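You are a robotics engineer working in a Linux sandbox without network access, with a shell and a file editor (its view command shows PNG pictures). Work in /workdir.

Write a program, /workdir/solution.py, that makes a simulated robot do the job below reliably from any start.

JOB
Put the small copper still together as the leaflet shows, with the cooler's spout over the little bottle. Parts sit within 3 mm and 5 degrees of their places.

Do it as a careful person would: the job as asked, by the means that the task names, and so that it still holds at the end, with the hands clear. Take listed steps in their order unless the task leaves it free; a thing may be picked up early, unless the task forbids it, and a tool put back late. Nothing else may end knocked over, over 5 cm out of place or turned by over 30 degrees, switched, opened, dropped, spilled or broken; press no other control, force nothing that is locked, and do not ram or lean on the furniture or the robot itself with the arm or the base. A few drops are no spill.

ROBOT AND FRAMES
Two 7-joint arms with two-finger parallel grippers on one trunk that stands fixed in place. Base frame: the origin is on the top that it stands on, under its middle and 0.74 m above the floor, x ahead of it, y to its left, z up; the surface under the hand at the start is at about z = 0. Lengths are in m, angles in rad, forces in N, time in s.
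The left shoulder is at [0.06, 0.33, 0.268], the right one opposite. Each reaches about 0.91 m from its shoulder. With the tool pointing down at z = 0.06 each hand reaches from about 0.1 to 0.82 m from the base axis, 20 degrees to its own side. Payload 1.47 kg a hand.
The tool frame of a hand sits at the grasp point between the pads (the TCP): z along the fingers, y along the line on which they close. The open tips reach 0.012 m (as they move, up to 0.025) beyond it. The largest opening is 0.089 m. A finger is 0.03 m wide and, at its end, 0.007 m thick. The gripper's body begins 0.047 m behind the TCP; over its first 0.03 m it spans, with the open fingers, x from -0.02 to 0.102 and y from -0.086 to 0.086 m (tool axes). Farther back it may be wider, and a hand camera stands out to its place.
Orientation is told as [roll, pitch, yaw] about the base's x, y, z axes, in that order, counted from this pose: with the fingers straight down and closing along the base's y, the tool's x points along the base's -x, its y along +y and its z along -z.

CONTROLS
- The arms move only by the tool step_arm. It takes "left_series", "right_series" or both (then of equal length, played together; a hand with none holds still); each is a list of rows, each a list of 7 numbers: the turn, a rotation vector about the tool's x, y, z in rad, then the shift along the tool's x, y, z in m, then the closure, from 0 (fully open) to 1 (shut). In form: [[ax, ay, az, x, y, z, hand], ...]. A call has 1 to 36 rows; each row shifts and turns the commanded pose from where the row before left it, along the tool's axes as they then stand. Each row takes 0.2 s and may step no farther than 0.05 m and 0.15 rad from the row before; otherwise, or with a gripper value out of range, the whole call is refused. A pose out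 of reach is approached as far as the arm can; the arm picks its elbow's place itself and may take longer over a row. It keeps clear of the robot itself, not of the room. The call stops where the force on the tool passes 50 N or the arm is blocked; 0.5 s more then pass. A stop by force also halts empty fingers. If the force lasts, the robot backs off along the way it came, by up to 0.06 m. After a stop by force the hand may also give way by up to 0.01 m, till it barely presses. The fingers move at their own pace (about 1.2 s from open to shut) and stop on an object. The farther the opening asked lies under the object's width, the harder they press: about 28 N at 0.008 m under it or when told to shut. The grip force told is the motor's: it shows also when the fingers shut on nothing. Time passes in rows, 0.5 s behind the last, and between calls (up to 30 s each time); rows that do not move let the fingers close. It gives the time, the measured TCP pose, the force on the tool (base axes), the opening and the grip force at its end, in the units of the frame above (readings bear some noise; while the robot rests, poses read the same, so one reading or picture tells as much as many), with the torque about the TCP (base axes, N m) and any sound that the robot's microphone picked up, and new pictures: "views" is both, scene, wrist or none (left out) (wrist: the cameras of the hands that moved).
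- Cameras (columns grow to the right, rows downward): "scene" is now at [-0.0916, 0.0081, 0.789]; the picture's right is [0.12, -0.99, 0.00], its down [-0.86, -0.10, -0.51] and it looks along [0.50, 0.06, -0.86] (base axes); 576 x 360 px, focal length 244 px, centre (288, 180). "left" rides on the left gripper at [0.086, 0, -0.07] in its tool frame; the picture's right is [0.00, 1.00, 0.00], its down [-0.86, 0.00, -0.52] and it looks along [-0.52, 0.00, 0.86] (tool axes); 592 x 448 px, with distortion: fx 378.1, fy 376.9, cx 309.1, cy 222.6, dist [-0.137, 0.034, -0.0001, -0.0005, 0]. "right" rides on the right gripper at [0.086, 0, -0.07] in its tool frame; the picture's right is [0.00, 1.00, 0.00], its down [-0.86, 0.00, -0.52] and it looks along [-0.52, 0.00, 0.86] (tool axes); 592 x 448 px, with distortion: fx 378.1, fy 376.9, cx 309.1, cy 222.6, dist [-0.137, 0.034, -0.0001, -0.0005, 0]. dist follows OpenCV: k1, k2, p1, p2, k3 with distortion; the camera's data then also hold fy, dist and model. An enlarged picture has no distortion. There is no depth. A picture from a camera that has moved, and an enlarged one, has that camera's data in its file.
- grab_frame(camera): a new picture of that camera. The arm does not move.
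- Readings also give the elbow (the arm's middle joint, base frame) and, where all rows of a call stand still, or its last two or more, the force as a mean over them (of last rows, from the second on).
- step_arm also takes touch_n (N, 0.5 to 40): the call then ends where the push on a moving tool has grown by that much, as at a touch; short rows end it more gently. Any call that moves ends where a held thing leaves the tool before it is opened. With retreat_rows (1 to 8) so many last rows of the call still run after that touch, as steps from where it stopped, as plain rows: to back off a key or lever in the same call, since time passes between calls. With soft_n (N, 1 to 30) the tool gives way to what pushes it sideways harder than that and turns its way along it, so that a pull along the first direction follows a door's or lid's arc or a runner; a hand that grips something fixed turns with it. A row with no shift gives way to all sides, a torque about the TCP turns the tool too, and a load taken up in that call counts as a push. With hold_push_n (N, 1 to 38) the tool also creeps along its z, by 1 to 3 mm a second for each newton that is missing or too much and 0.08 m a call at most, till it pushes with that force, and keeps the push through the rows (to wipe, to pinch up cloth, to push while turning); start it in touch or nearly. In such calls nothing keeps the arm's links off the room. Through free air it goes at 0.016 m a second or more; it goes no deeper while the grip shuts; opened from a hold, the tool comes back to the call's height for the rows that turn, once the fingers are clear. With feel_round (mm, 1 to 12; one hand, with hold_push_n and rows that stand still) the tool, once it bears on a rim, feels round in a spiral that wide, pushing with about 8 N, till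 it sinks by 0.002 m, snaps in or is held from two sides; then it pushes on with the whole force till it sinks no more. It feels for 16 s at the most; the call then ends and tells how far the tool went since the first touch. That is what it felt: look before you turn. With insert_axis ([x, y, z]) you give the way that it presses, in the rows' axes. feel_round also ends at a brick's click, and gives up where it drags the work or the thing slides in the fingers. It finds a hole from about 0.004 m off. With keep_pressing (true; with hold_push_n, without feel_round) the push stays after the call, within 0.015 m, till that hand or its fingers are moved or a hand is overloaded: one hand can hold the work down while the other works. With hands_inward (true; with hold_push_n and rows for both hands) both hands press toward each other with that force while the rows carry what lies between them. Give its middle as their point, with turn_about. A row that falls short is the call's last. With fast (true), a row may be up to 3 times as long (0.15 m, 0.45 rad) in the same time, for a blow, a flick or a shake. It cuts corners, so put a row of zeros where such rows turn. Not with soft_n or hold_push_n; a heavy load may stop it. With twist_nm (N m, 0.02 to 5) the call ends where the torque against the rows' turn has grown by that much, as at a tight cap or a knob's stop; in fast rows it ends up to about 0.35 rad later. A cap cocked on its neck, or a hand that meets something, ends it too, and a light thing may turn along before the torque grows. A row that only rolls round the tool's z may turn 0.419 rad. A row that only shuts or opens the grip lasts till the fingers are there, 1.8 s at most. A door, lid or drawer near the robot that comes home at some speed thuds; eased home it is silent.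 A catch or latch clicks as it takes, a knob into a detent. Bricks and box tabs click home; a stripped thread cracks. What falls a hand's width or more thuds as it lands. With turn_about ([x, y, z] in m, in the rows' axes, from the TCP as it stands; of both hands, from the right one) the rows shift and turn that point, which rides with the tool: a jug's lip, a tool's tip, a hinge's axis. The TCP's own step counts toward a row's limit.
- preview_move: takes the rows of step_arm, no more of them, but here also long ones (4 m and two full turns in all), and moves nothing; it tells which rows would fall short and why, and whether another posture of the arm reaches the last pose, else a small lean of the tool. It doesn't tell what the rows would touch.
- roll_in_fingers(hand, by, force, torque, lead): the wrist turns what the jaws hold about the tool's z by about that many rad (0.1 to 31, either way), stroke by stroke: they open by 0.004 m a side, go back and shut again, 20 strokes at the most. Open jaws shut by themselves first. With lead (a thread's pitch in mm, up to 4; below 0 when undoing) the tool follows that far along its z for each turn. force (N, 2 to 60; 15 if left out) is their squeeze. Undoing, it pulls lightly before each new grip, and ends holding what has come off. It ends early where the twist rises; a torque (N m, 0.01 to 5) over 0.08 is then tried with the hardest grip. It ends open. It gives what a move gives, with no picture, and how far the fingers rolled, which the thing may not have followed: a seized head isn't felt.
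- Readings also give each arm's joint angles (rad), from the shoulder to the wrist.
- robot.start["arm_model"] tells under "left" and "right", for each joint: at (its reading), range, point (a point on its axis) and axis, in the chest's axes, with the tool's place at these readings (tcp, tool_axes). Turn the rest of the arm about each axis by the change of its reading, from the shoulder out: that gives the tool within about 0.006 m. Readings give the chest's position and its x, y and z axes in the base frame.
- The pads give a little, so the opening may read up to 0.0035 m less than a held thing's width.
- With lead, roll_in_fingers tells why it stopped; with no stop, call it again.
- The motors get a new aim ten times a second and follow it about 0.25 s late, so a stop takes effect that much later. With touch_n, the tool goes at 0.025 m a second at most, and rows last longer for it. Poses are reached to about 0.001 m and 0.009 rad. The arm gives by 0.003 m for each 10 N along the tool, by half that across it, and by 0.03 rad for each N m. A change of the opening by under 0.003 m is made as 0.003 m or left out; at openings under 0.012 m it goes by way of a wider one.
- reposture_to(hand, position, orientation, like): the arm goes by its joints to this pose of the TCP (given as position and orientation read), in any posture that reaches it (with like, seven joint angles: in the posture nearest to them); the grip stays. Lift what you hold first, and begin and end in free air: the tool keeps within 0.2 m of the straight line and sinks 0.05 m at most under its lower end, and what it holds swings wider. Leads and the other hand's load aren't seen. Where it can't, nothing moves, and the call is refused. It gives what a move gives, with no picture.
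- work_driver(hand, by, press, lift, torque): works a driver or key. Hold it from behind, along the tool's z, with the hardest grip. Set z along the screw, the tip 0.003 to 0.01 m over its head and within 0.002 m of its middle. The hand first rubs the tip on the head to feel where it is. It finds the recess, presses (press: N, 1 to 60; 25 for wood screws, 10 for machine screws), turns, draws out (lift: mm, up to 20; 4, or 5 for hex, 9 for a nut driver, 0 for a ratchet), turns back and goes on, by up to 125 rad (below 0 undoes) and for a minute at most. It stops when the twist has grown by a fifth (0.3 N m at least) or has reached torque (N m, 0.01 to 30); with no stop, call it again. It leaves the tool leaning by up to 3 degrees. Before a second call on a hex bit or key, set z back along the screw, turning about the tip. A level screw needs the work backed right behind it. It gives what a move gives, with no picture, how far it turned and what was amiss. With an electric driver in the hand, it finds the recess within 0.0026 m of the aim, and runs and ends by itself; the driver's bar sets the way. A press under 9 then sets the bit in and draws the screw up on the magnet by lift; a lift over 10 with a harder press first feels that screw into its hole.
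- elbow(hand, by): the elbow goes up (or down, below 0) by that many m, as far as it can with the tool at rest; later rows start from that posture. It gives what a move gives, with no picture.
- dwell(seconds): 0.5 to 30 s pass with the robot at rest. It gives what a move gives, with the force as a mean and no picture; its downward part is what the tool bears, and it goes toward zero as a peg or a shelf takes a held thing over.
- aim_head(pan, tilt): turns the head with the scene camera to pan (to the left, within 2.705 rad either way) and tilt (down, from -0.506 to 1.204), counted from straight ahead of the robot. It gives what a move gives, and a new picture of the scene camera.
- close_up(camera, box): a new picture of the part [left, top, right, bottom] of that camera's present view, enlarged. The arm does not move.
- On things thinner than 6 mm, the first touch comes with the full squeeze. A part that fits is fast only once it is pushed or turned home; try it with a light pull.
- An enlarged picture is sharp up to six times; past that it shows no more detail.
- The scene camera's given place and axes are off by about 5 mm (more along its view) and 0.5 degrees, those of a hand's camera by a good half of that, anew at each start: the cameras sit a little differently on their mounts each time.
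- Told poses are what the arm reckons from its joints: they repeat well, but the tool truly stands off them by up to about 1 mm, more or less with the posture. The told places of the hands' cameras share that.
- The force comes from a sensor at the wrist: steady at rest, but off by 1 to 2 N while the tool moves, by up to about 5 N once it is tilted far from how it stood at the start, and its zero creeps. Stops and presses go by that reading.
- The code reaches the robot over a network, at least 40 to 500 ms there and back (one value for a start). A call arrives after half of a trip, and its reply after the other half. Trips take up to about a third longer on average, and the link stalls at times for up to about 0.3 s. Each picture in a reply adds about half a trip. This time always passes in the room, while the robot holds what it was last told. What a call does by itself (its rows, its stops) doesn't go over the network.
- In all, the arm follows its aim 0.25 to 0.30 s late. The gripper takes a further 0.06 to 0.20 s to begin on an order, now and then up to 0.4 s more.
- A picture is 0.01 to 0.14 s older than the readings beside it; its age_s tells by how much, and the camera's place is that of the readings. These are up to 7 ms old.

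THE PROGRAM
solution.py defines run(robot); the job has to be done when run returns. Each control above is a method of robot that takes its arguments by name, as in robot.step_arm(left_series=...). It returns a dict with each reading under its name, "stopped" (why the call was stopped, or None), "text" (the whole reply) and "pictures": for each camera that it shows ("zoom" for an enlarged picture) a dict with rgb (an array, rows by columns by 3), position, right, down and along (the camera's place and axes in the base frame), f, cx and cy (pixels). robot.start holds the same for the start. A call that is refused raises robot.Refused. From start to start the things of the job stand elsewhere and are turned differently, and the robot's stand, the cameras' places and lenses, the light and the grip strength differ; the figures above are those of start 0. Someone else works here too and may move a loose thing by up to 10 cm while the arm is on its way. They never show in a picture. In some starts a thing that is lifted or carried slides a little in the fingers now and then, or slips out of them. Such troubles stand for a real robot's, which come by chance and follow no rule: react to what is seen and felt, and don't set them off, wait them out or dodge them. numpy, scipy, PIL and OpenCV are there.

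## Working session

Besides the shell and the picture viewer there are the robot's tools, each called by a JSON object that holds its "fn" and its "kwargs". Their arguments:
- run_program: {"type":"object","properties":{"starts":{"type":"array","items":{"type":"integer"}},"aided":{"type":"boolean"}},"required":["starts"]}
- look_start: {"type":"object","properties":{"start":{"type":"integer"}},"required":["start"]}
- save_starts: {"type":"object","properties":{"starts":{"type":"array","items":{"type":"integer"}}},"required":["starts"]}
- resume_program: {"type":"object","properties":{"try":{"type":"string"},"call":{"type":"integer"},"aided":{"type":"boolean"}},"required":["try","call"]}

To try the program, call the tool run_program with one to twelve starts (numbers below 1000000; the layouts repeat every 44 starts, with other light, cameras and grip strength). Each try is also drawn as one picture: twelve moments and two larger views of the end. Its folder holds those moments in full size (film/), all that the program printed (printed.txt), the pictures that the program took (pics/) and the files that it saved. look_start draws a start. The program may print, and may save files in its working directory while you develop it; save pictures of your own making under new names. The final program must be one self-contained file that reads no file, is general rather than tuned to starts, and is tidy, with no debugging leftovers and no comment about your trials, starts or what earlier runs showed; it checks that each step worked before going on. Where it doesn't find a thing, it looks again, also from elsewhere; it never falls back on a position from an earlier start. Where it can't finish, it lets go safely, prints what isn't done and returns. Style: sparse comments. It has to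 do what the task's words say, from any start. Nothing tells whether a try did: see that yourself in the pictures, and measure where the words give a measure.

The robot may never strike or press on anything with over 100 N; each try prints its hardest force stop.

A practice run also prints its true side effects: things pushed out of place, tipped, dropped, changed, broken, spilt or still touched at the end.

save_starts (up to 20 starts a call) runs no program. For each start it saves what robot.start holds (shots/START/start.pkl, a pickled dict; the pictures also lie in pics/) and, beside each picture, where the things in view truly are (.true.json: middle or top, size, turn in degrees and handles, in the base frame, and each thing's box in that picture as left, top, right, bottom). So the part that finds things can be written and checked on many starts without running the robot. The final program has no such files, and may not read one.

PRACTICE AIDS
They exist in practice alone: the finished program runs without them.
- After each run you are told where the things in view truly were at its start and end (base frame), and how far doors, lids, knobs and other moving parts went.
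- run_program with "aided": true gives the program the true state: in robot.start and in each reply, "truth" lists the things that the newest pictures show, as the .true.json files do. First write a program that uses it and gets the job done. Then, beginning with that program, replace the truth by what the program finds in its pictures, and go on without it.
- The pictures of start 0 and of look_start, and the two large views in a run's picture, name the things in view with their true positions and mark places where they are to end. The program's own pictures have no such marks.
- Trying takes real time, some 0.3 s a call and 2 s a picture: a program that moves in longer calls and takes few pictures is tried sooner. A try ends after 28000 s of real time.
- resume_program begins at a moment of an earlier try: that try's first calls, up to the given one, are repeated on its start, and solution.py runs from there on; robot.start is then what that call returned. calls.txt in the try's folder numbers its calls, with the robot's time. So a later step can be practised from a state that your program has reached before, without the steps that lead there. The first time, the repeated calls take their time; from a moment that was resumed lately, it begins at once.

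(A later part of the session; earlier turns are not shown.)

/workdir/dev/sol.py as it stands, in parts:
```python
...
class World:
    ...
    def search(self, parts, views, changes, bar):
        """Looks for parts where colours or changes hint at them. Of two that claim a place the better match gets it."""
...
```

{"fn": "run_program", "kwargs": {"starts": [35,45,33,36,13,31,54,65], "aided": true}}

```text
start 35: the program ran to its end; ended at 549 s after 285 calls; force stops 0; side effects: none; picture: runs/024_start35/film.png
truly, at the start (base frame, m): spirit burner middle [0.255, 0.088, 0.034], turned 169.0 degrees; fire drum middle [0.252, 0.318, 0.04], turned -179.0 degrees; copper boiler middle [0.42, 0.255, 0.054], turned -90.0 degrees; brass lavender column middle [0.327, 0.281, 0.038], turned 80.0 degrees; copper onion head middle [0.305, -0.105, 0.049], turned -90.0 degrees; little bottle middle [0.197, -0.187, 0.03], turned 109.0 degrees; copper cooler middle [0.313, -0.25, 0.06], turned -90.0 degrees; swan neck pipe middle [0.44, -0.185, 0.061], turned -90.0 degrees; still stand middle [0.355, 0.065, 0.072], turned -90.0 degrees; still board middle [0.365, 0.065, 0.032], turned -90.0 degrees; still leaflet middle [0.61, -0.173, 0.133], turned -91.0 degrees
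truly, at the end (base frame, m): spirit burner middle [0.36, 0.124, 0.04], turned 171.0 degrees; fire drum middle [0.36, 0.124, 0.052], turned 159.0 degrees; copper boiler middle [0.361, 0.125, 0.112], turned -85.0 degrees; brass lavender column middle [0.361, 0.124, 0.168], turned 78.0 degrees; copper onion head middle [0.36, 0.124, 0.219], turned -88.0 degrees; little bottle middle [0.319, -0.005, 0.054], turned 156.0 degrees; copper cooler middle [0.36, -0.004, 0.17], turned -90.0 degrees; swan neck pipe middle [0.368, 0.06, 0.251], turned -83.0 degrees
truly, parts that move: fruit cabinet fifth third drawer slides from 0 (shut) to 296 (open) mm: 0 at the start, 0 to 0 on the way, 0 at the end
The still is assembled.

start 45: the program ran to its end; ended at 987 s after 496 calls; force stops 0; side effects: none; picture: runs/024_start45/film.png
truly, at the start (base frame, m): spirit burner middle [0.267, 0.168, 0.034], turned 146.0 degrees; fire drum middle [0.27, 0.266, 0.04], turned -84.0 degrees; copper boiler middle [0.477, 0.077, 0.054], turned 91.0 degrees; brass lavender column middle [0.48, 0.26, 0.038], turned 145.0 degrees; copper onion head middle [0.152, -0.208, 0.024], turned 64.0 degrees; little bottle middle [0.2, -0.294, 0.014], turned 88.0 degrees; copper cooler middle [0.346, -0.332, 0.06], turned 40.0 degrees; swan neck pipe middle [0.44, -0.285, 0.061], turned -90.0 degrees; still leaflet middle [0.63, -0.307, 0.133], turned -88.0 degrees; still stand middle [0.355, -0.035, 0.072], turned -90.0 degrees; still board middle [0.365, -0.035, 0.032], turned -90.0 degrees
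truly, at the end (base frame, m): spirit burner middle [0.361, 0.015, 0.036], turned -160.0 degrees; fire drum middle [0.313, 0.219, 0.04], turned -91.0 degrees; copper boiler middle [0.477, 0.077, 0.054], turned 91.0 degrees; brass lavender column middle [0.48, 0.26, 0.038], turned 145.0 degrees; copper onion head middle [0.152, -0.208, 0.024], turned 64.0 degrees; little bottle middle [0.2, -0.294, 0.014], turned 88.0 degrees; copper cooler middle [0.346, -0.332, 0.06], turned 40.0 degrees; swan neck pipe middle [0.44, -0.285, 0.061], turned -90.0 degrees
Stopped: the drum won't go into place. Not in place: drum, boiler, column, head, bottle, cooler, pipe.

start 33: the program ran to its end; ended at 581 s after 276 calls; force stops 0; side effects: none; picture: runs/024_start33/film.png
truly, at the start (base frame, m): fire drum middle [0.248, 0.506, 0.04], turned -135.0 degrees; copper boiler middle [0.336, 0.402, 0.054], turned -95.0 degrees; brass lavender column middle [0.458, 0.479, 0.033], turned 126.0 degrees; copper onion head middle [0.117, 0.109, 0.029], turned 93.0 degrees; little bottle middle [0.27, -0.082, 0.042], turned -52.0 degrees; copper cooler middle [0.263, -0.15, 0.06], turned -90.0 degrees; swan neck pipe middle [0.39, -0.085, 0.061], turned -90.0 degrees; still stand middle [0.305, 0.165, 0.072], turned -90.0 degrees; still board middle [0.315, 0.165, 0.032], turned -90.0 degrees; still leaflet middle [0.567, -0.082, 0.133], turned -89.0 degrees
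truly, at the end (base frame, m): fire drum middle [0.311, 0.225, 0.052], turned 170.0 degrees; copper boiler middle [0.31, 0.226, 0.112], turned -127.0 degrees; brass lavender column middle [0.311, 0.226, 0.168], turned -161.0 degrees; copper onion head middle [0.311, 0.225, 0.219], turned 28.0 degrees; little bottle middle [0.268, 0.095, 0.054], turned 56.0 degrees; copper cooler middle [0.311, 0.095, 0.17], turned -90.0 degrees; swan neck pipe middle [0.32, 0.16, 0.251], turned -83.0 degrees
truly, parts that move: fruit cabinet fifth third drawer slides from 0 (shut) to 296 (open) mm: 0 at the start, 0 to 0 on the way, 0 at the end; egg timer dial turns from 0 (shut) to 300 (open) degrees: 0 at the start, 0 to 0 on the way, 0 at the end
The still is assembled.

start 36: the program ran to its end; ended at 518 s after 248 calls; force stops 0; side effects: none; picture: runs/024_start36/film.png
truly, at the start (base frame, m): spirit burner middle [0.202, 0.061, 0.034], turned -107.0 degrees; fire drum middle [0.199, 0.302, 0.04], turned 79.0 degrees; copper boiler middle [0.37, 0.205, 0.054], turned -90.0 degrees; brass lavender column middle [0.436, 0.3, 0.038], turned -107.0 degrees; copper onion head middle [0.238, -0.164, 0.049], turned -1.0 degrees; little bottle middle [0.205, -0.242, 0.042], turned -171.0 degrees; copper cooler middle [0.295, -0.251, 0.06], turned 116.0 degrees; swan neck pipe middle [0.39, -0.235, 0.061], turned -90.0 degrees; still leaflet middle [0.578, -0.271, 0.133], turned -91.0 degrees; still stand middle [0.305, 0.015, 0.072], turned -90.0 degrees; still board middle [0.315, 0.015, 0.032], turned -90.0 degrees
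truly, at the end (base frame, m): fire drum middle [0.311, 0.074, 0.052], turned 72.0 degrees; copper boiler middle [0.31, 0.073, 0.112], turned -97.0 degrees; brass lavender column middle [0.311, 0.074, 0.168], turned -112.0 degrees; copper onion head middle [0.311, 0.074, 0.219], turned 2.0 degrees; little bottle middle [0.269, -0.055, 0.054], turned -127.0 degrees; copper cooler middle [0.31, -0.055, 0.17], turned -91.0 degrees; swan neck pipe middle [0.319, 0.01, 0.251], turned -83.0 degrees
truly, parts that move: fruit cabinet fifth third drawer slides from 0 (shut) to 296 (open) mm: 0 at the start, 0 to 0 on the way, 0 at the end
The still is assembled.

start 13: the program ran to its end; ended at 852 s after 390 calls; force stops 0; side effects: none; picture: runs/024_start13/film.png
truly, at the start (base frame, m): spirit burner middle [0.278, 0.301, 0.034], turned -99.0 degrees; fire drum middle [0.224, 0.381, 0.035], turned -122.0 degrees; copper boiler middle [0.399, 0.308, 0.054], turned -107.0 degrees; brass lavender column middle [0.476, 0.417, 0.038], turned -27.0 degrees; copper onion head middle [0.241, -0.004, 0.049], turned 101.0 degrees; little bottle middle [0.219, -0.112, 0.03], turned -25.0 degrees; copper cooler middle [0.313, -0.2, 0.06], turned -90.0 degrees; swan neck pipe middle [0.44, -0.135, 0.061], turned -90.0 degrees; still leaflet middle [0.624, -0.184, 0.133], turned -87.0 degrees; still stand middle [0.355, 0.115, 0.072], turned -90.0 degrees; still board middle [0.365, 0.115, 0.032], turned -90.0 degrees
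truly, at the end (base frame, m): spirit burner middle [0.359, 0.175, 0.04], turned -68.0 degrees; fire drum middle [0.361, 0.174, 0.052], turned -124.0 degrees; copper boiler middle [0.361, 0.175, 0.112], turned -98.0 degrees; brass lavender column middle [0.36, 0.175, 0.168], turned -20.0 degrees; copper onion head middle [0.359, 0.175, 0.219], turned 112.0 degrees; little bottle middle [0.319, 0.044, 0.054], turned -31.0 degrees; copper cooler middle [0.36, 0.046, 0.17], turned -90.0 degrees; swan neck pipe middle [0.369, 0.11, 0.251], turned -83.0 degrees
truly, parts that move: fruit cabinet fifth third drawer slides from 0 (shut) to 296 (open) mm: 0 at the start, 0 to 0 on the way, 0 at the end; egg timer dial turns from 0 (shut) to 300 (open) degrees: 0 at the start, 0 to 0 on the way, 0 at the end
The still is assembled.

start 31: the program ran to its end; ended at 703 s after 344 calls; force stops 0; side effects: none; picture: runs/024_start31/film.png
truly, at the start (base frame, m): spirit burner middle [0.383, 0.309, 0.034], turned -159.0 degrees; fire drum middle [0.216, 0.269, 0.034], turned 86.0 degrees; copper boiler middle [0.485, 0.278, 0.054], turned -120.0 degrees; brass lavender column middle [0.471, 0.066, 0.038], turned -69.0 degrees; copper onion head middle [0.251, -0.151, 0.049], turned -75.0 degrees; little bottle middle [0.197, -0.225, 0.014], turned -92.0 degrees; copper cooler middle [0.313, -0.3, 0.06], turned -90.0 degrees; swan neck pipe middle [0.44, -0.235, 0.061], turned -90.0 degrees; still leaflet middle [0.614, -0.3, 0.133], turned -92.0 degrees; still stand middle [0.355, 0.015, 0.072], turned -90.0 degrees; still board middle [0.365, 0.015, 0.032], turned -90.0 degrees
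truly, at the end (base frame, m): spirit burner middle [0.361, 0.075, 0.04], turned -161.0 degrees; fire drum middle [0.359, 0.074, 0.052], turned 74.0 degrees; copper boiler middle [0.36, 0.074, 0.112], turned -119.0 degrees; brass lavender column middle [0.361, 0.074, 0.168], turned -68.0 degrees; copper onion head middle [0.36, 0.074, 0.219], turned -75.0 degrees; little bottle middle [0.319, -0.055, 0.054], turned 120.0 degrees; copper cooler middle [0.36, -0.055, 0.17], turned -90.0 degrees; swan neck pipe middle [0.368, 0.01, 0.251], turned -82.0 degrees
truly, parts that move: fruit cabinet fifth third drawer slides from 0 (shut) to 296 (open) mm: 0 at the start, 0 to 0 on the way, 0 at the end; egg timer dial turns from 0 (shut) to 300 (open) degrees: 0 at the start, 0 to 0 on the way, 0 at the end
The still is assembled.

start 54: the program ran to its end; ended at 718 s after 342 calls; force stops 0; side effects: none; picture: runs/024_start54/film.png
truly, at the start (base frame, m): spirit burner middle [0.321, 0.303, 0.034], turned 24.0 degrees; fire drum middle [0.202, 0.265, 0.028], turned -1.0 degrees; copper boiler middle [0.454, 0.228, 0.054], turned -140.0 degrees; brass lavender column middle [0.44, 0.347, 0.038], turned -95.0 degrees; copper onion head middle [0.305, -0.155, 0.049], turned -90.0 degrees; little bottle middle [0.192, -0.29, 0.014], turned 90.0 degrees; copper cooler middle [0.313, -0.3, 0.06], turned -90.0 degrees; swan neck pipe middle [0.44, -0.235, 0.061], turned -90.0 degrees; still stand middle [0.355, 0.015, 0.072], turned -90.0 degrees; still board middle [0.365, 0.015, 0.032], turned -90.0 degrees; still leaflet middle [0.615, -0.285, 0.133], turned -90.0 degrees
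truly, at the end (base frame, m): spirit burner middle [0.361, 0.075, 0.04], turned 21.0 degrees; fire drum middle [0.36, 0.075, 0.052], turned -2.0 degrees; copper boiler middle [0.361, 0.075, 0.112], turned -145.0 degrees; brass lavender column middle [0.36, 0.075, 0.168], turned -95.0 degrees; copper onion head middle [0.361, 0.075, 0.219], turned -97.0 degrees; little bottle middle [0.318, -0.056, 0.054], turned 32.0 degrees; copper cooler middle [0.36, -0.055, 0.17], turned -90.0 degrees; swan neck pipe middle [0.368, 0.01, 0.251], turned -83.0 degrees
truly, parts that move: fruit cabinet fifth third drawer slides from 0 (shut) to 296 (open) mm: 0 at the start, 0 to 0 on the way, 0 at the end; egg timer dial turns from 0 (shut) to 300 (open) degrees: 0 at the start, 0 to 0 on the way, 0 at the end
The still is assembled.

start 65: the program ran to its end; ended at 1075 s after 447 calls; force stops 0; side effects: none; picture: runs/024_start65/film.png
truly, at the start (base frame, m): spirit burner middle [0.254, 0.122, 0.034], turned -42.0 degrees; fire drum middle [0.225, 0.316, 0.036], turned -48.0 degrees; copper boiler middle [0.445, 0.229, 0.054], turned -134.0 degrees; brass lavender column middle [0.467, 0.348, 0.038], turned 155.0 degrees; copper onion head middle [0.167, -0.083, 0.028], turned 90.0 degrees; little bottle middle [0.186, -0.206, 0.014], turned 90.0 degrees; copper cooler middle [0.313, -0.3, 0.06], turned -90.0 degrees; swan neck pipe middle [0.44, -0.235, 0.061], turned -90.0 degrees; still stand middle [0.355, 0.015, 0.072], turned -90.0 degrees; still board middle [0.365, 0.015, 0.032], turned -90.0 degrees; still leaflet middle [0.607, -0.256, 0.133], turned -91.0 degrees
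truly, at the end (base frame, m): spirit burner middle [0.359, 0.074, 0.04], turned -46.0 degrees; fire drum middle [0.36, 0.075, 0.052], turned 170.0 degrees; copper boiler middle [0.361, 0.075, 0.112], turned -133.0 degrees; brass lavender column middle [0.361, 0.075, 0.168], turned 157.0 degrees; copper onion head middle [0.361, 0.075, 0.219], turned -143.0 degrees; little bottle middle [0.319, -0.056, 0.054], turned -92.0 degrees; copper cooler middle [0.36, -0.056, 0.17], turned -89.0 degrees; swan neck pipe middle [0.368, 0.009, 0.251], turned -83.0 degrees
truly, parts that move: fruit cabinet fifth third drawer slides from 0 (shut) to 296 (open) mm: 0 at the start, 0 to 0 on the way, 0 at the end
The still is assembled.
```

```bash
cd /workdir; grep -vE " go | grip " runs/024_start45/log.txt | cut -c1-200 | head -90
```

```text
  14   3     reposture right [ 0.4 -0.8 -0.7  2.  -0.5  1.8 -1.8]
  64  14     reposture left [-0.4 -0.6 -0.3  2.  -0.1  1.7 -2.3]
 102  24     reposture right [-0.4 -0.6 -0.3  2.  -0.1  1.6 -2.3]
 106  25 calibrate True 9 (355.4 -34.7 0.0) tilt 0.0 to 0 [0. 0. 0.] mm [0. 0. 0.] deg left [-1.4 -2.5  2. ] mm [-0.2 -0.1  0. ] deg right [-3.  -0.9 -1.9] mm [-0.2  0.1  0. ] deg scene [ 1.3  6.8 -3.
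 112  25 search ['bottle', 'drum', 'boiler', 'column', 'cooler', 'head', 'burner'] views [0, 1, 2, 3, 4, 5, 6, 7, 8]
 237  25   found bottle (230.5 -293.6 16.2) tilt 94.6 to -180 score 1.14  |err [ 0.6  0.2 -0.2] tilt 90 yaw 88.0
 237  25   found drum (270.7 266.9 12.0) tilt 0.0 to -94 score 1.17  |err [ 0.7  0.9 -0.4] tilt 0 yaw -84.0
 237  25   found boiler (478.0 77.1 12.0) tilt 0.0 to -98 score 0.89  |err [ 1.   0.1 -0.2] tilt 0 yaw 91.0
 237  25   found column (481.2 260.5 12.0) tilt 0.0 to -147 score 0.88  |err [1.2 0.5 0. ] tilt 0 yaw 145.0
 238  25   found cooler (334.9 -318.8 12.0) tilt 0.0 to -169 score 0.75  |err [-0.7  0.8  0.1] tilt 0 yaw 40.0
 238  25   found head (183.2 -219.5 40.1) tilt 115.8 to 159 score 0.82  |err [0.2 0.7 0. ] tilt 115 yaw 64.0
 238  25   found burner (267.4 168.5 12.0) tilt 0.0 to -164 score 0.83  |err [ 0.4  0.5 -0.3] tilt 0 yaw 146.0
 238  25 stock pipe 0.96 | undone 8
 272  25 PLAN burner 35s r w10 c2.2 pick (267 169 64) lean 0 to -164 cam 167 place (360 25 70) lean 0 to -180 cam 165
 281  28   refine #9 burner sup 0.28 0.41 (267.4 167.5 12.0) tilt 0.0 to 164 moved [-0.1 -1.   0. ] mm [-0.  0.  0.] deg  |err [ 0.4 -0.5 -0.3] tilt 0 yaw 146.0
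 309  36   gauge #10 burner sup 0.49 in tool [0.9 0.2 0.3] mm [-0.1 -0.  -0. ] deg  |err [-0.1 -0.1  1.1] tilt 1 yaw 143.0
 309  36   seat [-0.4 -0.8  0. ] mm [0. 0. 0.] deg
 324  39       STOP step_arm stopped in row 14 (right hand): TOUCH
 324  39   lower 0.9 [ 0.6 -0.2  0.9] mm [-0.1  0.1 -0.3] deg F [0.2 0.3 0.2]
 341  44   refine #12 burner sup 0.52 0.66 (360.6 24.8 18.0) tilt 0.0 to -0 moved [ 0.5  0.7 -0.9] mm [ 0.1 -0.1  0. ] deg  |err [-0.4 -0.2 -0.3] tilt 0 yaw 143.0
 341  44 PUT burner True misfit 0.22 [ 0.5 -0.4  0. ] mm [  0.    0.  -15.3] deg
 343  45 stock STAND 0.56 0.4 pipe 0.94 cool 1.02 bott 1.19 head 0.79 colu 0.94 boil 0.95 drum 1.28 burn 1.20 | undone 7
 354  45 PLAN drum 11s r w58 c1.7 pick (269 264 57) lean 15 to -112 cam 68 place (359 22 69) lean 15 to -105 cam 75
 365  48   refine #15 drum sup 0.51 0.58 (271.2 266.4 12.0) tilt 0.0 to -92 moved [ 0.5 -0.6  0. ] mm [0. 0. 0.] deg  |err [ 1.2  0.4 -0.4] tilt 0 yaw -84.0
 390  56   gauge #16 drum sup 0.42 in tool [-13.7   0.6  26.2] mm [ -0.5 -10.5  -0.2] deg  |err [0.4 1.  1.1] tilt 11 yaw -79.0
 407  59   gauge #18 drum sup 0.45 in tool [-1.1  1.  -0.5] mm [-0.6 -1.2 -0.3] deg  |err [0.8 0.2 1.3] tilt 2 yaw -80.0
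 407  59   seat [ 0.5 -0.   0. ] mm [0. 0. 0.] deg
 417  62       STOP step_arm stopped in row 6 (right hand): TOUCH
 417  62   lower 13.8 [ 0.6  0.1 13.8] mm [-0.3  0.2  0.1] deg F [ 0.3 -0.1 -0.3]
 422  65   gauge #20 drum sup 0.48 in tool [-3.   0.4 -0.9] mm [-0.1 -3.2  0. ] deg  |err [ 0.2 -0.1 -0.7] tilt 1 yaw -79.0
 422  65   seat [0.4 0.1 0. ] mm [0. 0. 0.] deg
 430  68       STOP step_arm stopped in row 4 (right hand): TOUCH
 430  68   lower 16.6 [ 1.  -0.4 16.6] mm [-0.1 -0.1 -0.2] deg F [ 0.   0.7 -1.3]
 438  71   gauge #22 drum sup 0.41 in tool [ 1.  -0.8 -0.2] mm [0.1 0.6 0.1] deg  |err [1.  0.5 0.7] tilt 1 yaw -79.0
 438  71   seat [ 0.2 -0.1  0. ] mm [0. 0. 0.] deg
 449  74       STOP step_arm stopped in row 6 (right hand): TOUCH
 449  74   lower 14.3 [-0.4  0.5 14.3] mm [-0.1 -0.1  0.4] deg F [ 0.1  0.4 -0.4]
 470  79   gauge #24 drum sup 0.54 in tool [-1.2  0.9  1.3] mm [-0.7 -0.5 -0.4] deg  |err [2.4 1.8 1.4] tilt 4 yaw -86.0
 483  82       STOP step_arm stopped in row 21 (right hand): TOUCH
 497  87   refine #26 drum sup 0.20 0.53 (267.2 266.1 12.0) tilt 0.0 to 24 moved [-3.6 -1.3 -3.7] mm [ 0.1 -0.1 -0. ] deg  |err [-0.8  1.1 -0.4] tilt 0 yaw -86.0
 497  87 PUT drum False misfit 86.15 [-92.9 240.9 -12. ] mm [-0.   0.  82.9] deg
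 498  88 stock STAND 0.55 0.5 pipe 0.94 cool 1.02 bott 1.21 head 0.79 colu 0.93 boil 0.96 drum 1.25 burn 0.69 | undone 7
 508  88 PLAN drum 10s r w58 c2.2 pick (267 266 54) lean 0 to 24 cam -52 place (360 25 66) lean 0 to -180 cam -45
 517  90     ELBOW miss 232 room 60 [ 178.  -138.   463.1] [ 0.9  0.7  0.4  1.4 -0.3  1.1  2.3]
 519  91   refine #29 drum sup 0.25 0.66 (268.3 267.2 12.0) tilt 0.0 to -33 moved [1.1 1.1 0. ] mm [0. 0. 0.] deg  |err [ 0.3  2.2 -0.4] tilt 0 yaw -86.0
 546  99   gauge #30 drum sup 0.43 in tool [ 4.1 -0.7  0.3] mm [-0.1  0.  -0. ] deg  |err [ 2.  -1.5 -0.4] tilt 0 yaw -78.0
 546  99   seat [ 1.7 -1.4  0. ] mm [0. 0. 0.] deg
 553 102       STOP step_arm stopped in row 7 (right hand): TOUCH
 553 102   lower 12.5 [ 0.6 -0.1 12.5] mm [-0.   0.1  0.2] deg F [-0.1 -0.1 -1.1]
 559 105   gauge #32 drum sup 0.42 in tool [ 1.2 -0.3 -0.4] mm [ 0.2  3.5 -0. ] deg  |err [ 2.3 -0.5  0.2] tilt 4 yaw -79.0
 559 105   seat [ 1.7 -1.5  0. ] mm [0. 0. 0.] deg
 567 108       STOP step_arm stopped in row 7 (right hand): TOUCH
 567 108   lower 12.7 [ 0.1  0.2 12.7] mm [-0.1  0.  -0. ] deg F [-0.2  0.  -1.1]
 574 111   gauge #34 drum sup 0.40 in tool [-1.5 -0.5  1.3] mm [ 0.5  1.7 -0. ] deg  |err [-0.3  0.3 -1.3] tilt 3 yaw -78.0
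 574 111   seat [ 1.3 -1.4  0. ] mm [0. 0. 0.] deg
 585 114       STOP step_arm stopped in row 9 (right hand): TOUCH
 585 114   lower 11.4 [-0.  -0.6 11.4] mm [-0.2  0.   0.4] deg F [ 0.  -0.1 -0.9]
 605 119   gauge #36 drum sup 0.37 in tool [ 3.7  0.4 -1.4] mm [-0.2  3.1  0.1] deg  |err [ 1.5 -0.7 -0.7] tilt 3 yaw -85.0
 619 122       STOP step_arm stopped in row 23 (right hand): TOUCH
 641 126     reposture right [ 0.9 -1.1 -0.7  2.  -0.7  2.1 -1.5]
 648 128   refine #38 drum sup 0.26 0.51 (265.5 269.7 12.0) tilt 0.0 to -156 moved [-2.9  1.4  0.3] mm [ 0.1 -0.3  0. ] deg  |err [-0.5  0.7 -0.4] tilt 0 yaw -85.0
 648 128 PUT drum False misfit 87.50 [-94.6 244.5 -12. ] mm [-0.   0.  82.7] deg
 650 129 stock STAND 0.55 0.5 pipe 0.93 cool 1.03 bott 1.21 head 0.79 colu 0.93 boil 0.95 drum 1.28 burn 0.64 | undone 7
 661 129 PLAN drum 11s r w58 c2.7 pick (265 270 54) lean 0 to -156 cam 113 place (360 25 66) lean 0 to -180 cam 120
 679 132   refine #41 drum sup 0.41 0.63 (266.6 269.4 12.0) tilt 0.0 to -123 moved [ 1.2 -0.4  0. ] mm [ 0. -0.  0.] deg  |err [ 0.6  0.4 -0.4] tilt 0 yaw -85.0
 729 140   gauge #42 drum sup 0.41 in tool [ 1.1  0.4 -0. ] mm [ 0.1  0.5 -0. ] deg  |err [0.1 0.5 0.1] tilt 1 yaw -78.0
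 729 140   seat [-0.1 -0.2  0. ] mm [0. 0. 0.] deg
 743 143       STOP step_arm stopped in row 8 (right hand): TOUCH
 743 143   lower 12.1 [-0.1  0.1 12.1] mm [-0.   0.1  0. ] deg F [ 0.  -0.2 -1.1]
 754 146   gauge #44 drum sup 0.40 in tool [-0.7  0.  -0.2] mm [ 0.1 -3.2 -0. ] deg  |err [-0.7  0.9 -0.2] tilt 4 yaw -78.0
 754 146   seat [-0.  -0.5  0. ] mm [0. 0. 0.] deg
 768 149       STOP step_arm stopped in row 7 (right hand): TOUCH
 768 149   lower 13.1 [ 0.1 -0.3 13.1] mm [-0.1  0.2 -0. ] deg F [-0.2  0.1 -1.2]
 777 152   gauge #46 drum sup 0.39 in tool [-2.3 -0.2  0.2] mm [-0.1 -3.4 -0. ] deg  |err [ 0.6  0.5 -0.3] tilt 2 yaw -78.0
 777 152   seat [ 0.  -0.7  0. ] mm [0. 0. 0.] deg
 793 155       STOP step_arm stopped in row 6 (right hand): TOUCH
 793 155   lower 13.4 [ 0.8  0.3 13.4] mm [-0.  0. -0.] deg F [ 0.1  0.1 -1.1]
 821 160   gauge #48 drum sup 0.44 in tool [-0.6 -0.2  0.1] mm [ 0.2 -0.7  0. ] deg  |err [ 0.2 -0.3 -0.5] tilt 1 yaw -86.0
 840 163       STOP step_arm stopped in row 23 (right hand): TOUCH
 866 168   refine #50 drum sup 0.19 0.52 (266.0 269.4 12.0) tilt 0.0 to -26 moved [-1.1 -0.4  0.5] mm [ 0.2  0.1 -0. ] deg  |err [-1.   1.4 -0.4] tilt 0 yaw -86.0
 866 168 PUT drum False misfit 87.32 [-94.1 244.2 -12. ] mm [ 0.   0.  82.8] deg
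 869 169 stock STAND 0.55 0.5 pipe 0.93 cool 1.02 bott 1.21 head 0.79 colu 0.93 boil 0.95 drum 1.27 burn 0.65 | undone 7
 883 169 PLAN drum 14s r w58 c3.2 pick (266 269 54) lean 0 to -26 cam 158 place (360 25 66) lean 0 to -180 cam 165
 897 172   refine #53 drum sup 0.46 0.60 (267.0 268.4 12.0) tilt 0.0 to -58 moved [ 0.9 -1.   0. ] mm [0. 0. 0.] deg  |err [-0.   0.4 -0.4] tilt 0 yaw -86.0
 933 180   gauge #54 drum sup 0.41 in tool [0.3 0.4 0.9] mm [ 0.  -0.3  0. ] deg  |err [-0.2 -0.9 -0.5] tilt 1 yaw -79.0
 933 180   seat [-0.4 -0.7  0. ] mm [0. 0. 0.] deg
 946 183       STOP step_arm stopped in row 6 (right hand): TOUCH
 946 183   lower 13.4 [ 0.3  0.6 13.4] mm [ 0.2 -0.1  0.1] deg F [ 0.  -0.5 -0.6]
 954 186   gauge #56 drum sup 0.42 in tool [-0.5  0.1 -0.5] mm [-0.1 -0.3 -0. ] deg  |err [ 0.2 -0.7  0.4] tilt 0 yaw -79.0
 955 186   seat [-0.1 -0.8  0. ] mm [0. 0. 0.] deg
```

```bash
cd /workdir; export OMP_NUM_THREADS=1 OPENBLAS_NUM_THREADS=1; python3 dev/see.py 024:45 16 17 27 28 -r; cat > dev/matches.py <<'E'
import re,glob,sys,numpy as np
rows=[]
for f in sorted(x for p in sys.argv[1].split(',') for x in glob.glob('runs/%s/log.txt'%p)):
    last={}
    for l in open(f):
        m=re.search(r'(PUT|found|refine #\d+) (\w+)',l)
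        if m: last.pop(m.group(2)[:4],None)
        if ' stock ' in l:
            for n,v in re.findall(r'([a-z]{4}) (-?\d\.\d\d)',l):
                v=float(v)
                if v==1.0: continue
                if n in last: rows.append((round(v-last[n],2),f[5:-8],n,last[n],v,l.split()[1]))
                last[n]=max(v,last.get(n,0))
rows.sort(); print(len(rows))
for r in rows[:45]: print(*r)
E
python3 dev/matches.py '02*'; grep -vE " go | grip " runs/024_start45/log.txt | cut -c1-170 | grep -E "search|found|stock|PUT" | tail -22
```

```text
1404
-0.57 024_start45 burn 1.2 0.63 209
-0.56 024_start45 burn 1.2 0.64 129
-0.55 024_start45 burn 1.2 0.65 169
-0.54 024_start45 burn 1.2 0.66 430
-0.53 024_start45 burn 1.2 0.67 250
-0.53 024_start45 burn 1.2 0.67 290
-0.52 024_start45 burn 1.2 0.68 330
-0.51 024_start45 burn 1.2 0.69 390
-0.51 024_start45 burn 1.2 0.69 88
-0.5 024_start45 burn 1.2 0.7 370
-0.4 023_start44 drum 1.11 0.71 80
-0.14 020_start12 pipe 1.05 0.91 156
-0.12 020_start10 pipe 1.04 0.92 123
-0.12 020_start12 pipe 1.05 0.93 117
-0.12 020_start12 pipe 1.05 0.93 175
-0.12 020_start12 pipe 1.05 0.93 195
-0.12 020_start12 pipe 1.05 0.93 44
-0.12 020_start12 pipe 1.05 0.93 63
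-0.11 020_start10 pipe 1.04 0.93 104
-0.11 020_start10 pipe 1.04 0.93 184
-0.11 020_start39 pipe 1.09 0.98 178
-0.11 021_start13 pipe 0.93 0.82 205
-0.11 021_start17 pipe 1.09 0.98 193
-0.11 021_start9 pipe 1.06 0.95 128
-0.11 023_start33 pipe 1.08 0.97 249
-0.1 020_start10 pipe 1.04 0.94 203
-0.1 020_start10 pipe 1.04 0.94 84
-0.1 020_start12 pipe 1.05 0.95 137
-0.1 020_start12 pipe 1.05 0.95 98
-0.1 020_start39 pipe 1.09 0.99 100
-0.1 020_start39 pipe 1.09 0.99 139
-0.1 020_start39 pipe 1.09 0.99 159
-0.1 021_start17 pipe 1.09 0.99 174
-0.1 021_start9 pipe 1.06 0.96 109
-0.1 021_start9 pipe 1.06 0.96 166
-0.1 023_start33 pipe 1.08 0.98 203
-0.09 020_start10 pipe 1.04 0.95 144
-0.09 020_start10 pipe 1.04 0.95 164
-0.09 020_start10 pipe 1.04 0.95 44
-0.09 020_start10 pipe 1.04 0.95 64
-0.09 020_start12 cool 0.98 0.89 248
-0.09 021_start9 pipe 1.06 0.97 147
-0.09 023_start33 pipe 1.08 0.99 142
-0.09 023_start33 pipe 1.08 0.99 163
-0.09 023_start33 pipe 1.08 0.99 183
 341  44 PUT burner True misfit 0.22 [ 0.5 -0.4  0. ] mm [  0.    0.  -15.3] deg
 343  45 stock STAND 0.56 0.4 pipe 0.94 cool 1.02 bott 1.19 head 0.79 colu 0.94 boil 0.95 drum 1.28 burn 1.20 | undone 7
 497  87 PUT drum False misfit 86.15 [-92.9 240.9 -12. ] mm [-0.   0.  82.9] deg
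 498  88 stock STAND 0.55 0.5 pipe 0.94 cool 1.02 bott 1.21 head 0.79 colu 0.93 boil 0.96 drum 1.25 burn 0.69 | undone 7
 648 128 PUT drum False misfit 87.50 [-94.6 244.5 -12. ] mm [-0.   0.  82.7] deg
 650 129 stock STAND 0.55 0.5 pipe 0.93 cool 1.03 bott 1.21 head 0.79 colu 0.93 boil 0.95 drum 1.28 burn 0.64 | undone 7
 866 168 PUT drum False misfit 87.32 [-94.1 244.2 -12. ] mm [ 0.   0.  82.8] deg
 869 169 stock STAND 0.55 0.5 pipe 0.93 cool 1.02 bott 1.21 head 0.79 colu 0.93 boil 0.95 drum 1.27 burn 0.65 | undone 7
1042 208 PUT drum False misfit 87.20 [-92.5 244.4 -12. ] mm [ 0.  -0.  82.8] deg
1044 209 stock STAND 0.55 0.5 pipe 0.93 cool 1.02 bott 1.21 head 0.79 colu 0.94 boil 0.96 drum 1.28 burn 0.63 | undone 7
1195 249 PUT drum False misfit 87.27 [-91.5 245.  -12. ] mm [ 0.   0.  82.5] deg
1197 250 stock STAND 0.55 0.5 pipe 0.93 cool 1.02 bott 1.21 head 0.79 colu 0.93 boil 0.96 drum 1.26 burn 0.67 | undone 7
1318 289 PUT drum False misfit 87.50 [-91.6 245.7 -12. ] mm [-0.   0.  82.6] deg
1320 290 stock STAND 0.55 0.5 pipe 0.93 cool 1.03 bott 1.21 head 0.79 colu 0.93 boil 0.96 drum 1.27 burn 0.67 | undone 7
1451 329 PUT drum False misfit 87.04 [-89.5 245.  -12. ] mm [-0.  -0.  82.7] deg
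1453 330 stock STAND 0.55 0.5 pipe 0.93 cool 1.02 bott 1.21 head 0.79 colu 0.94 boil 0.95 drum 1.25 burn 0.68 | undone 7
1593 369 PUT drum False misfit 87.81 [-91.1 246.9 -12. ] mm [ 0.   0.  82.6] deg
1595 370 stock STAND 0.55 0.4 pipe 0.93 cool 1.03 bott 1.21 head 0.79 colu 0.94 boil 0.95 drum 1.26 burn 0.70 | undone 7
1709 389 PUT drum True misfit 67.01 [-48.9 194.6 -12. ] mm [-0.   0.  74.9] deg
1711 390 stock STAND 0.56 0.5 pipe 0.94 cool 1.02 bott 1.21 head 0.79 colu 0.92 boil 0.95 drum 1.23 burn 0.69 | undone 7
1853 429 PUT drum False misfit 66.81 [-47.  194.5 -12. ] mm [ 0.  -0.  74.9] deg
1855 430 stock STAND 0.56 0.4 pipe 0.94 cool 1.02 bott 1.21 head 0.79 colu 0.93 boil 0.96 drum 1.25 burn 0.66 | undone 7
```

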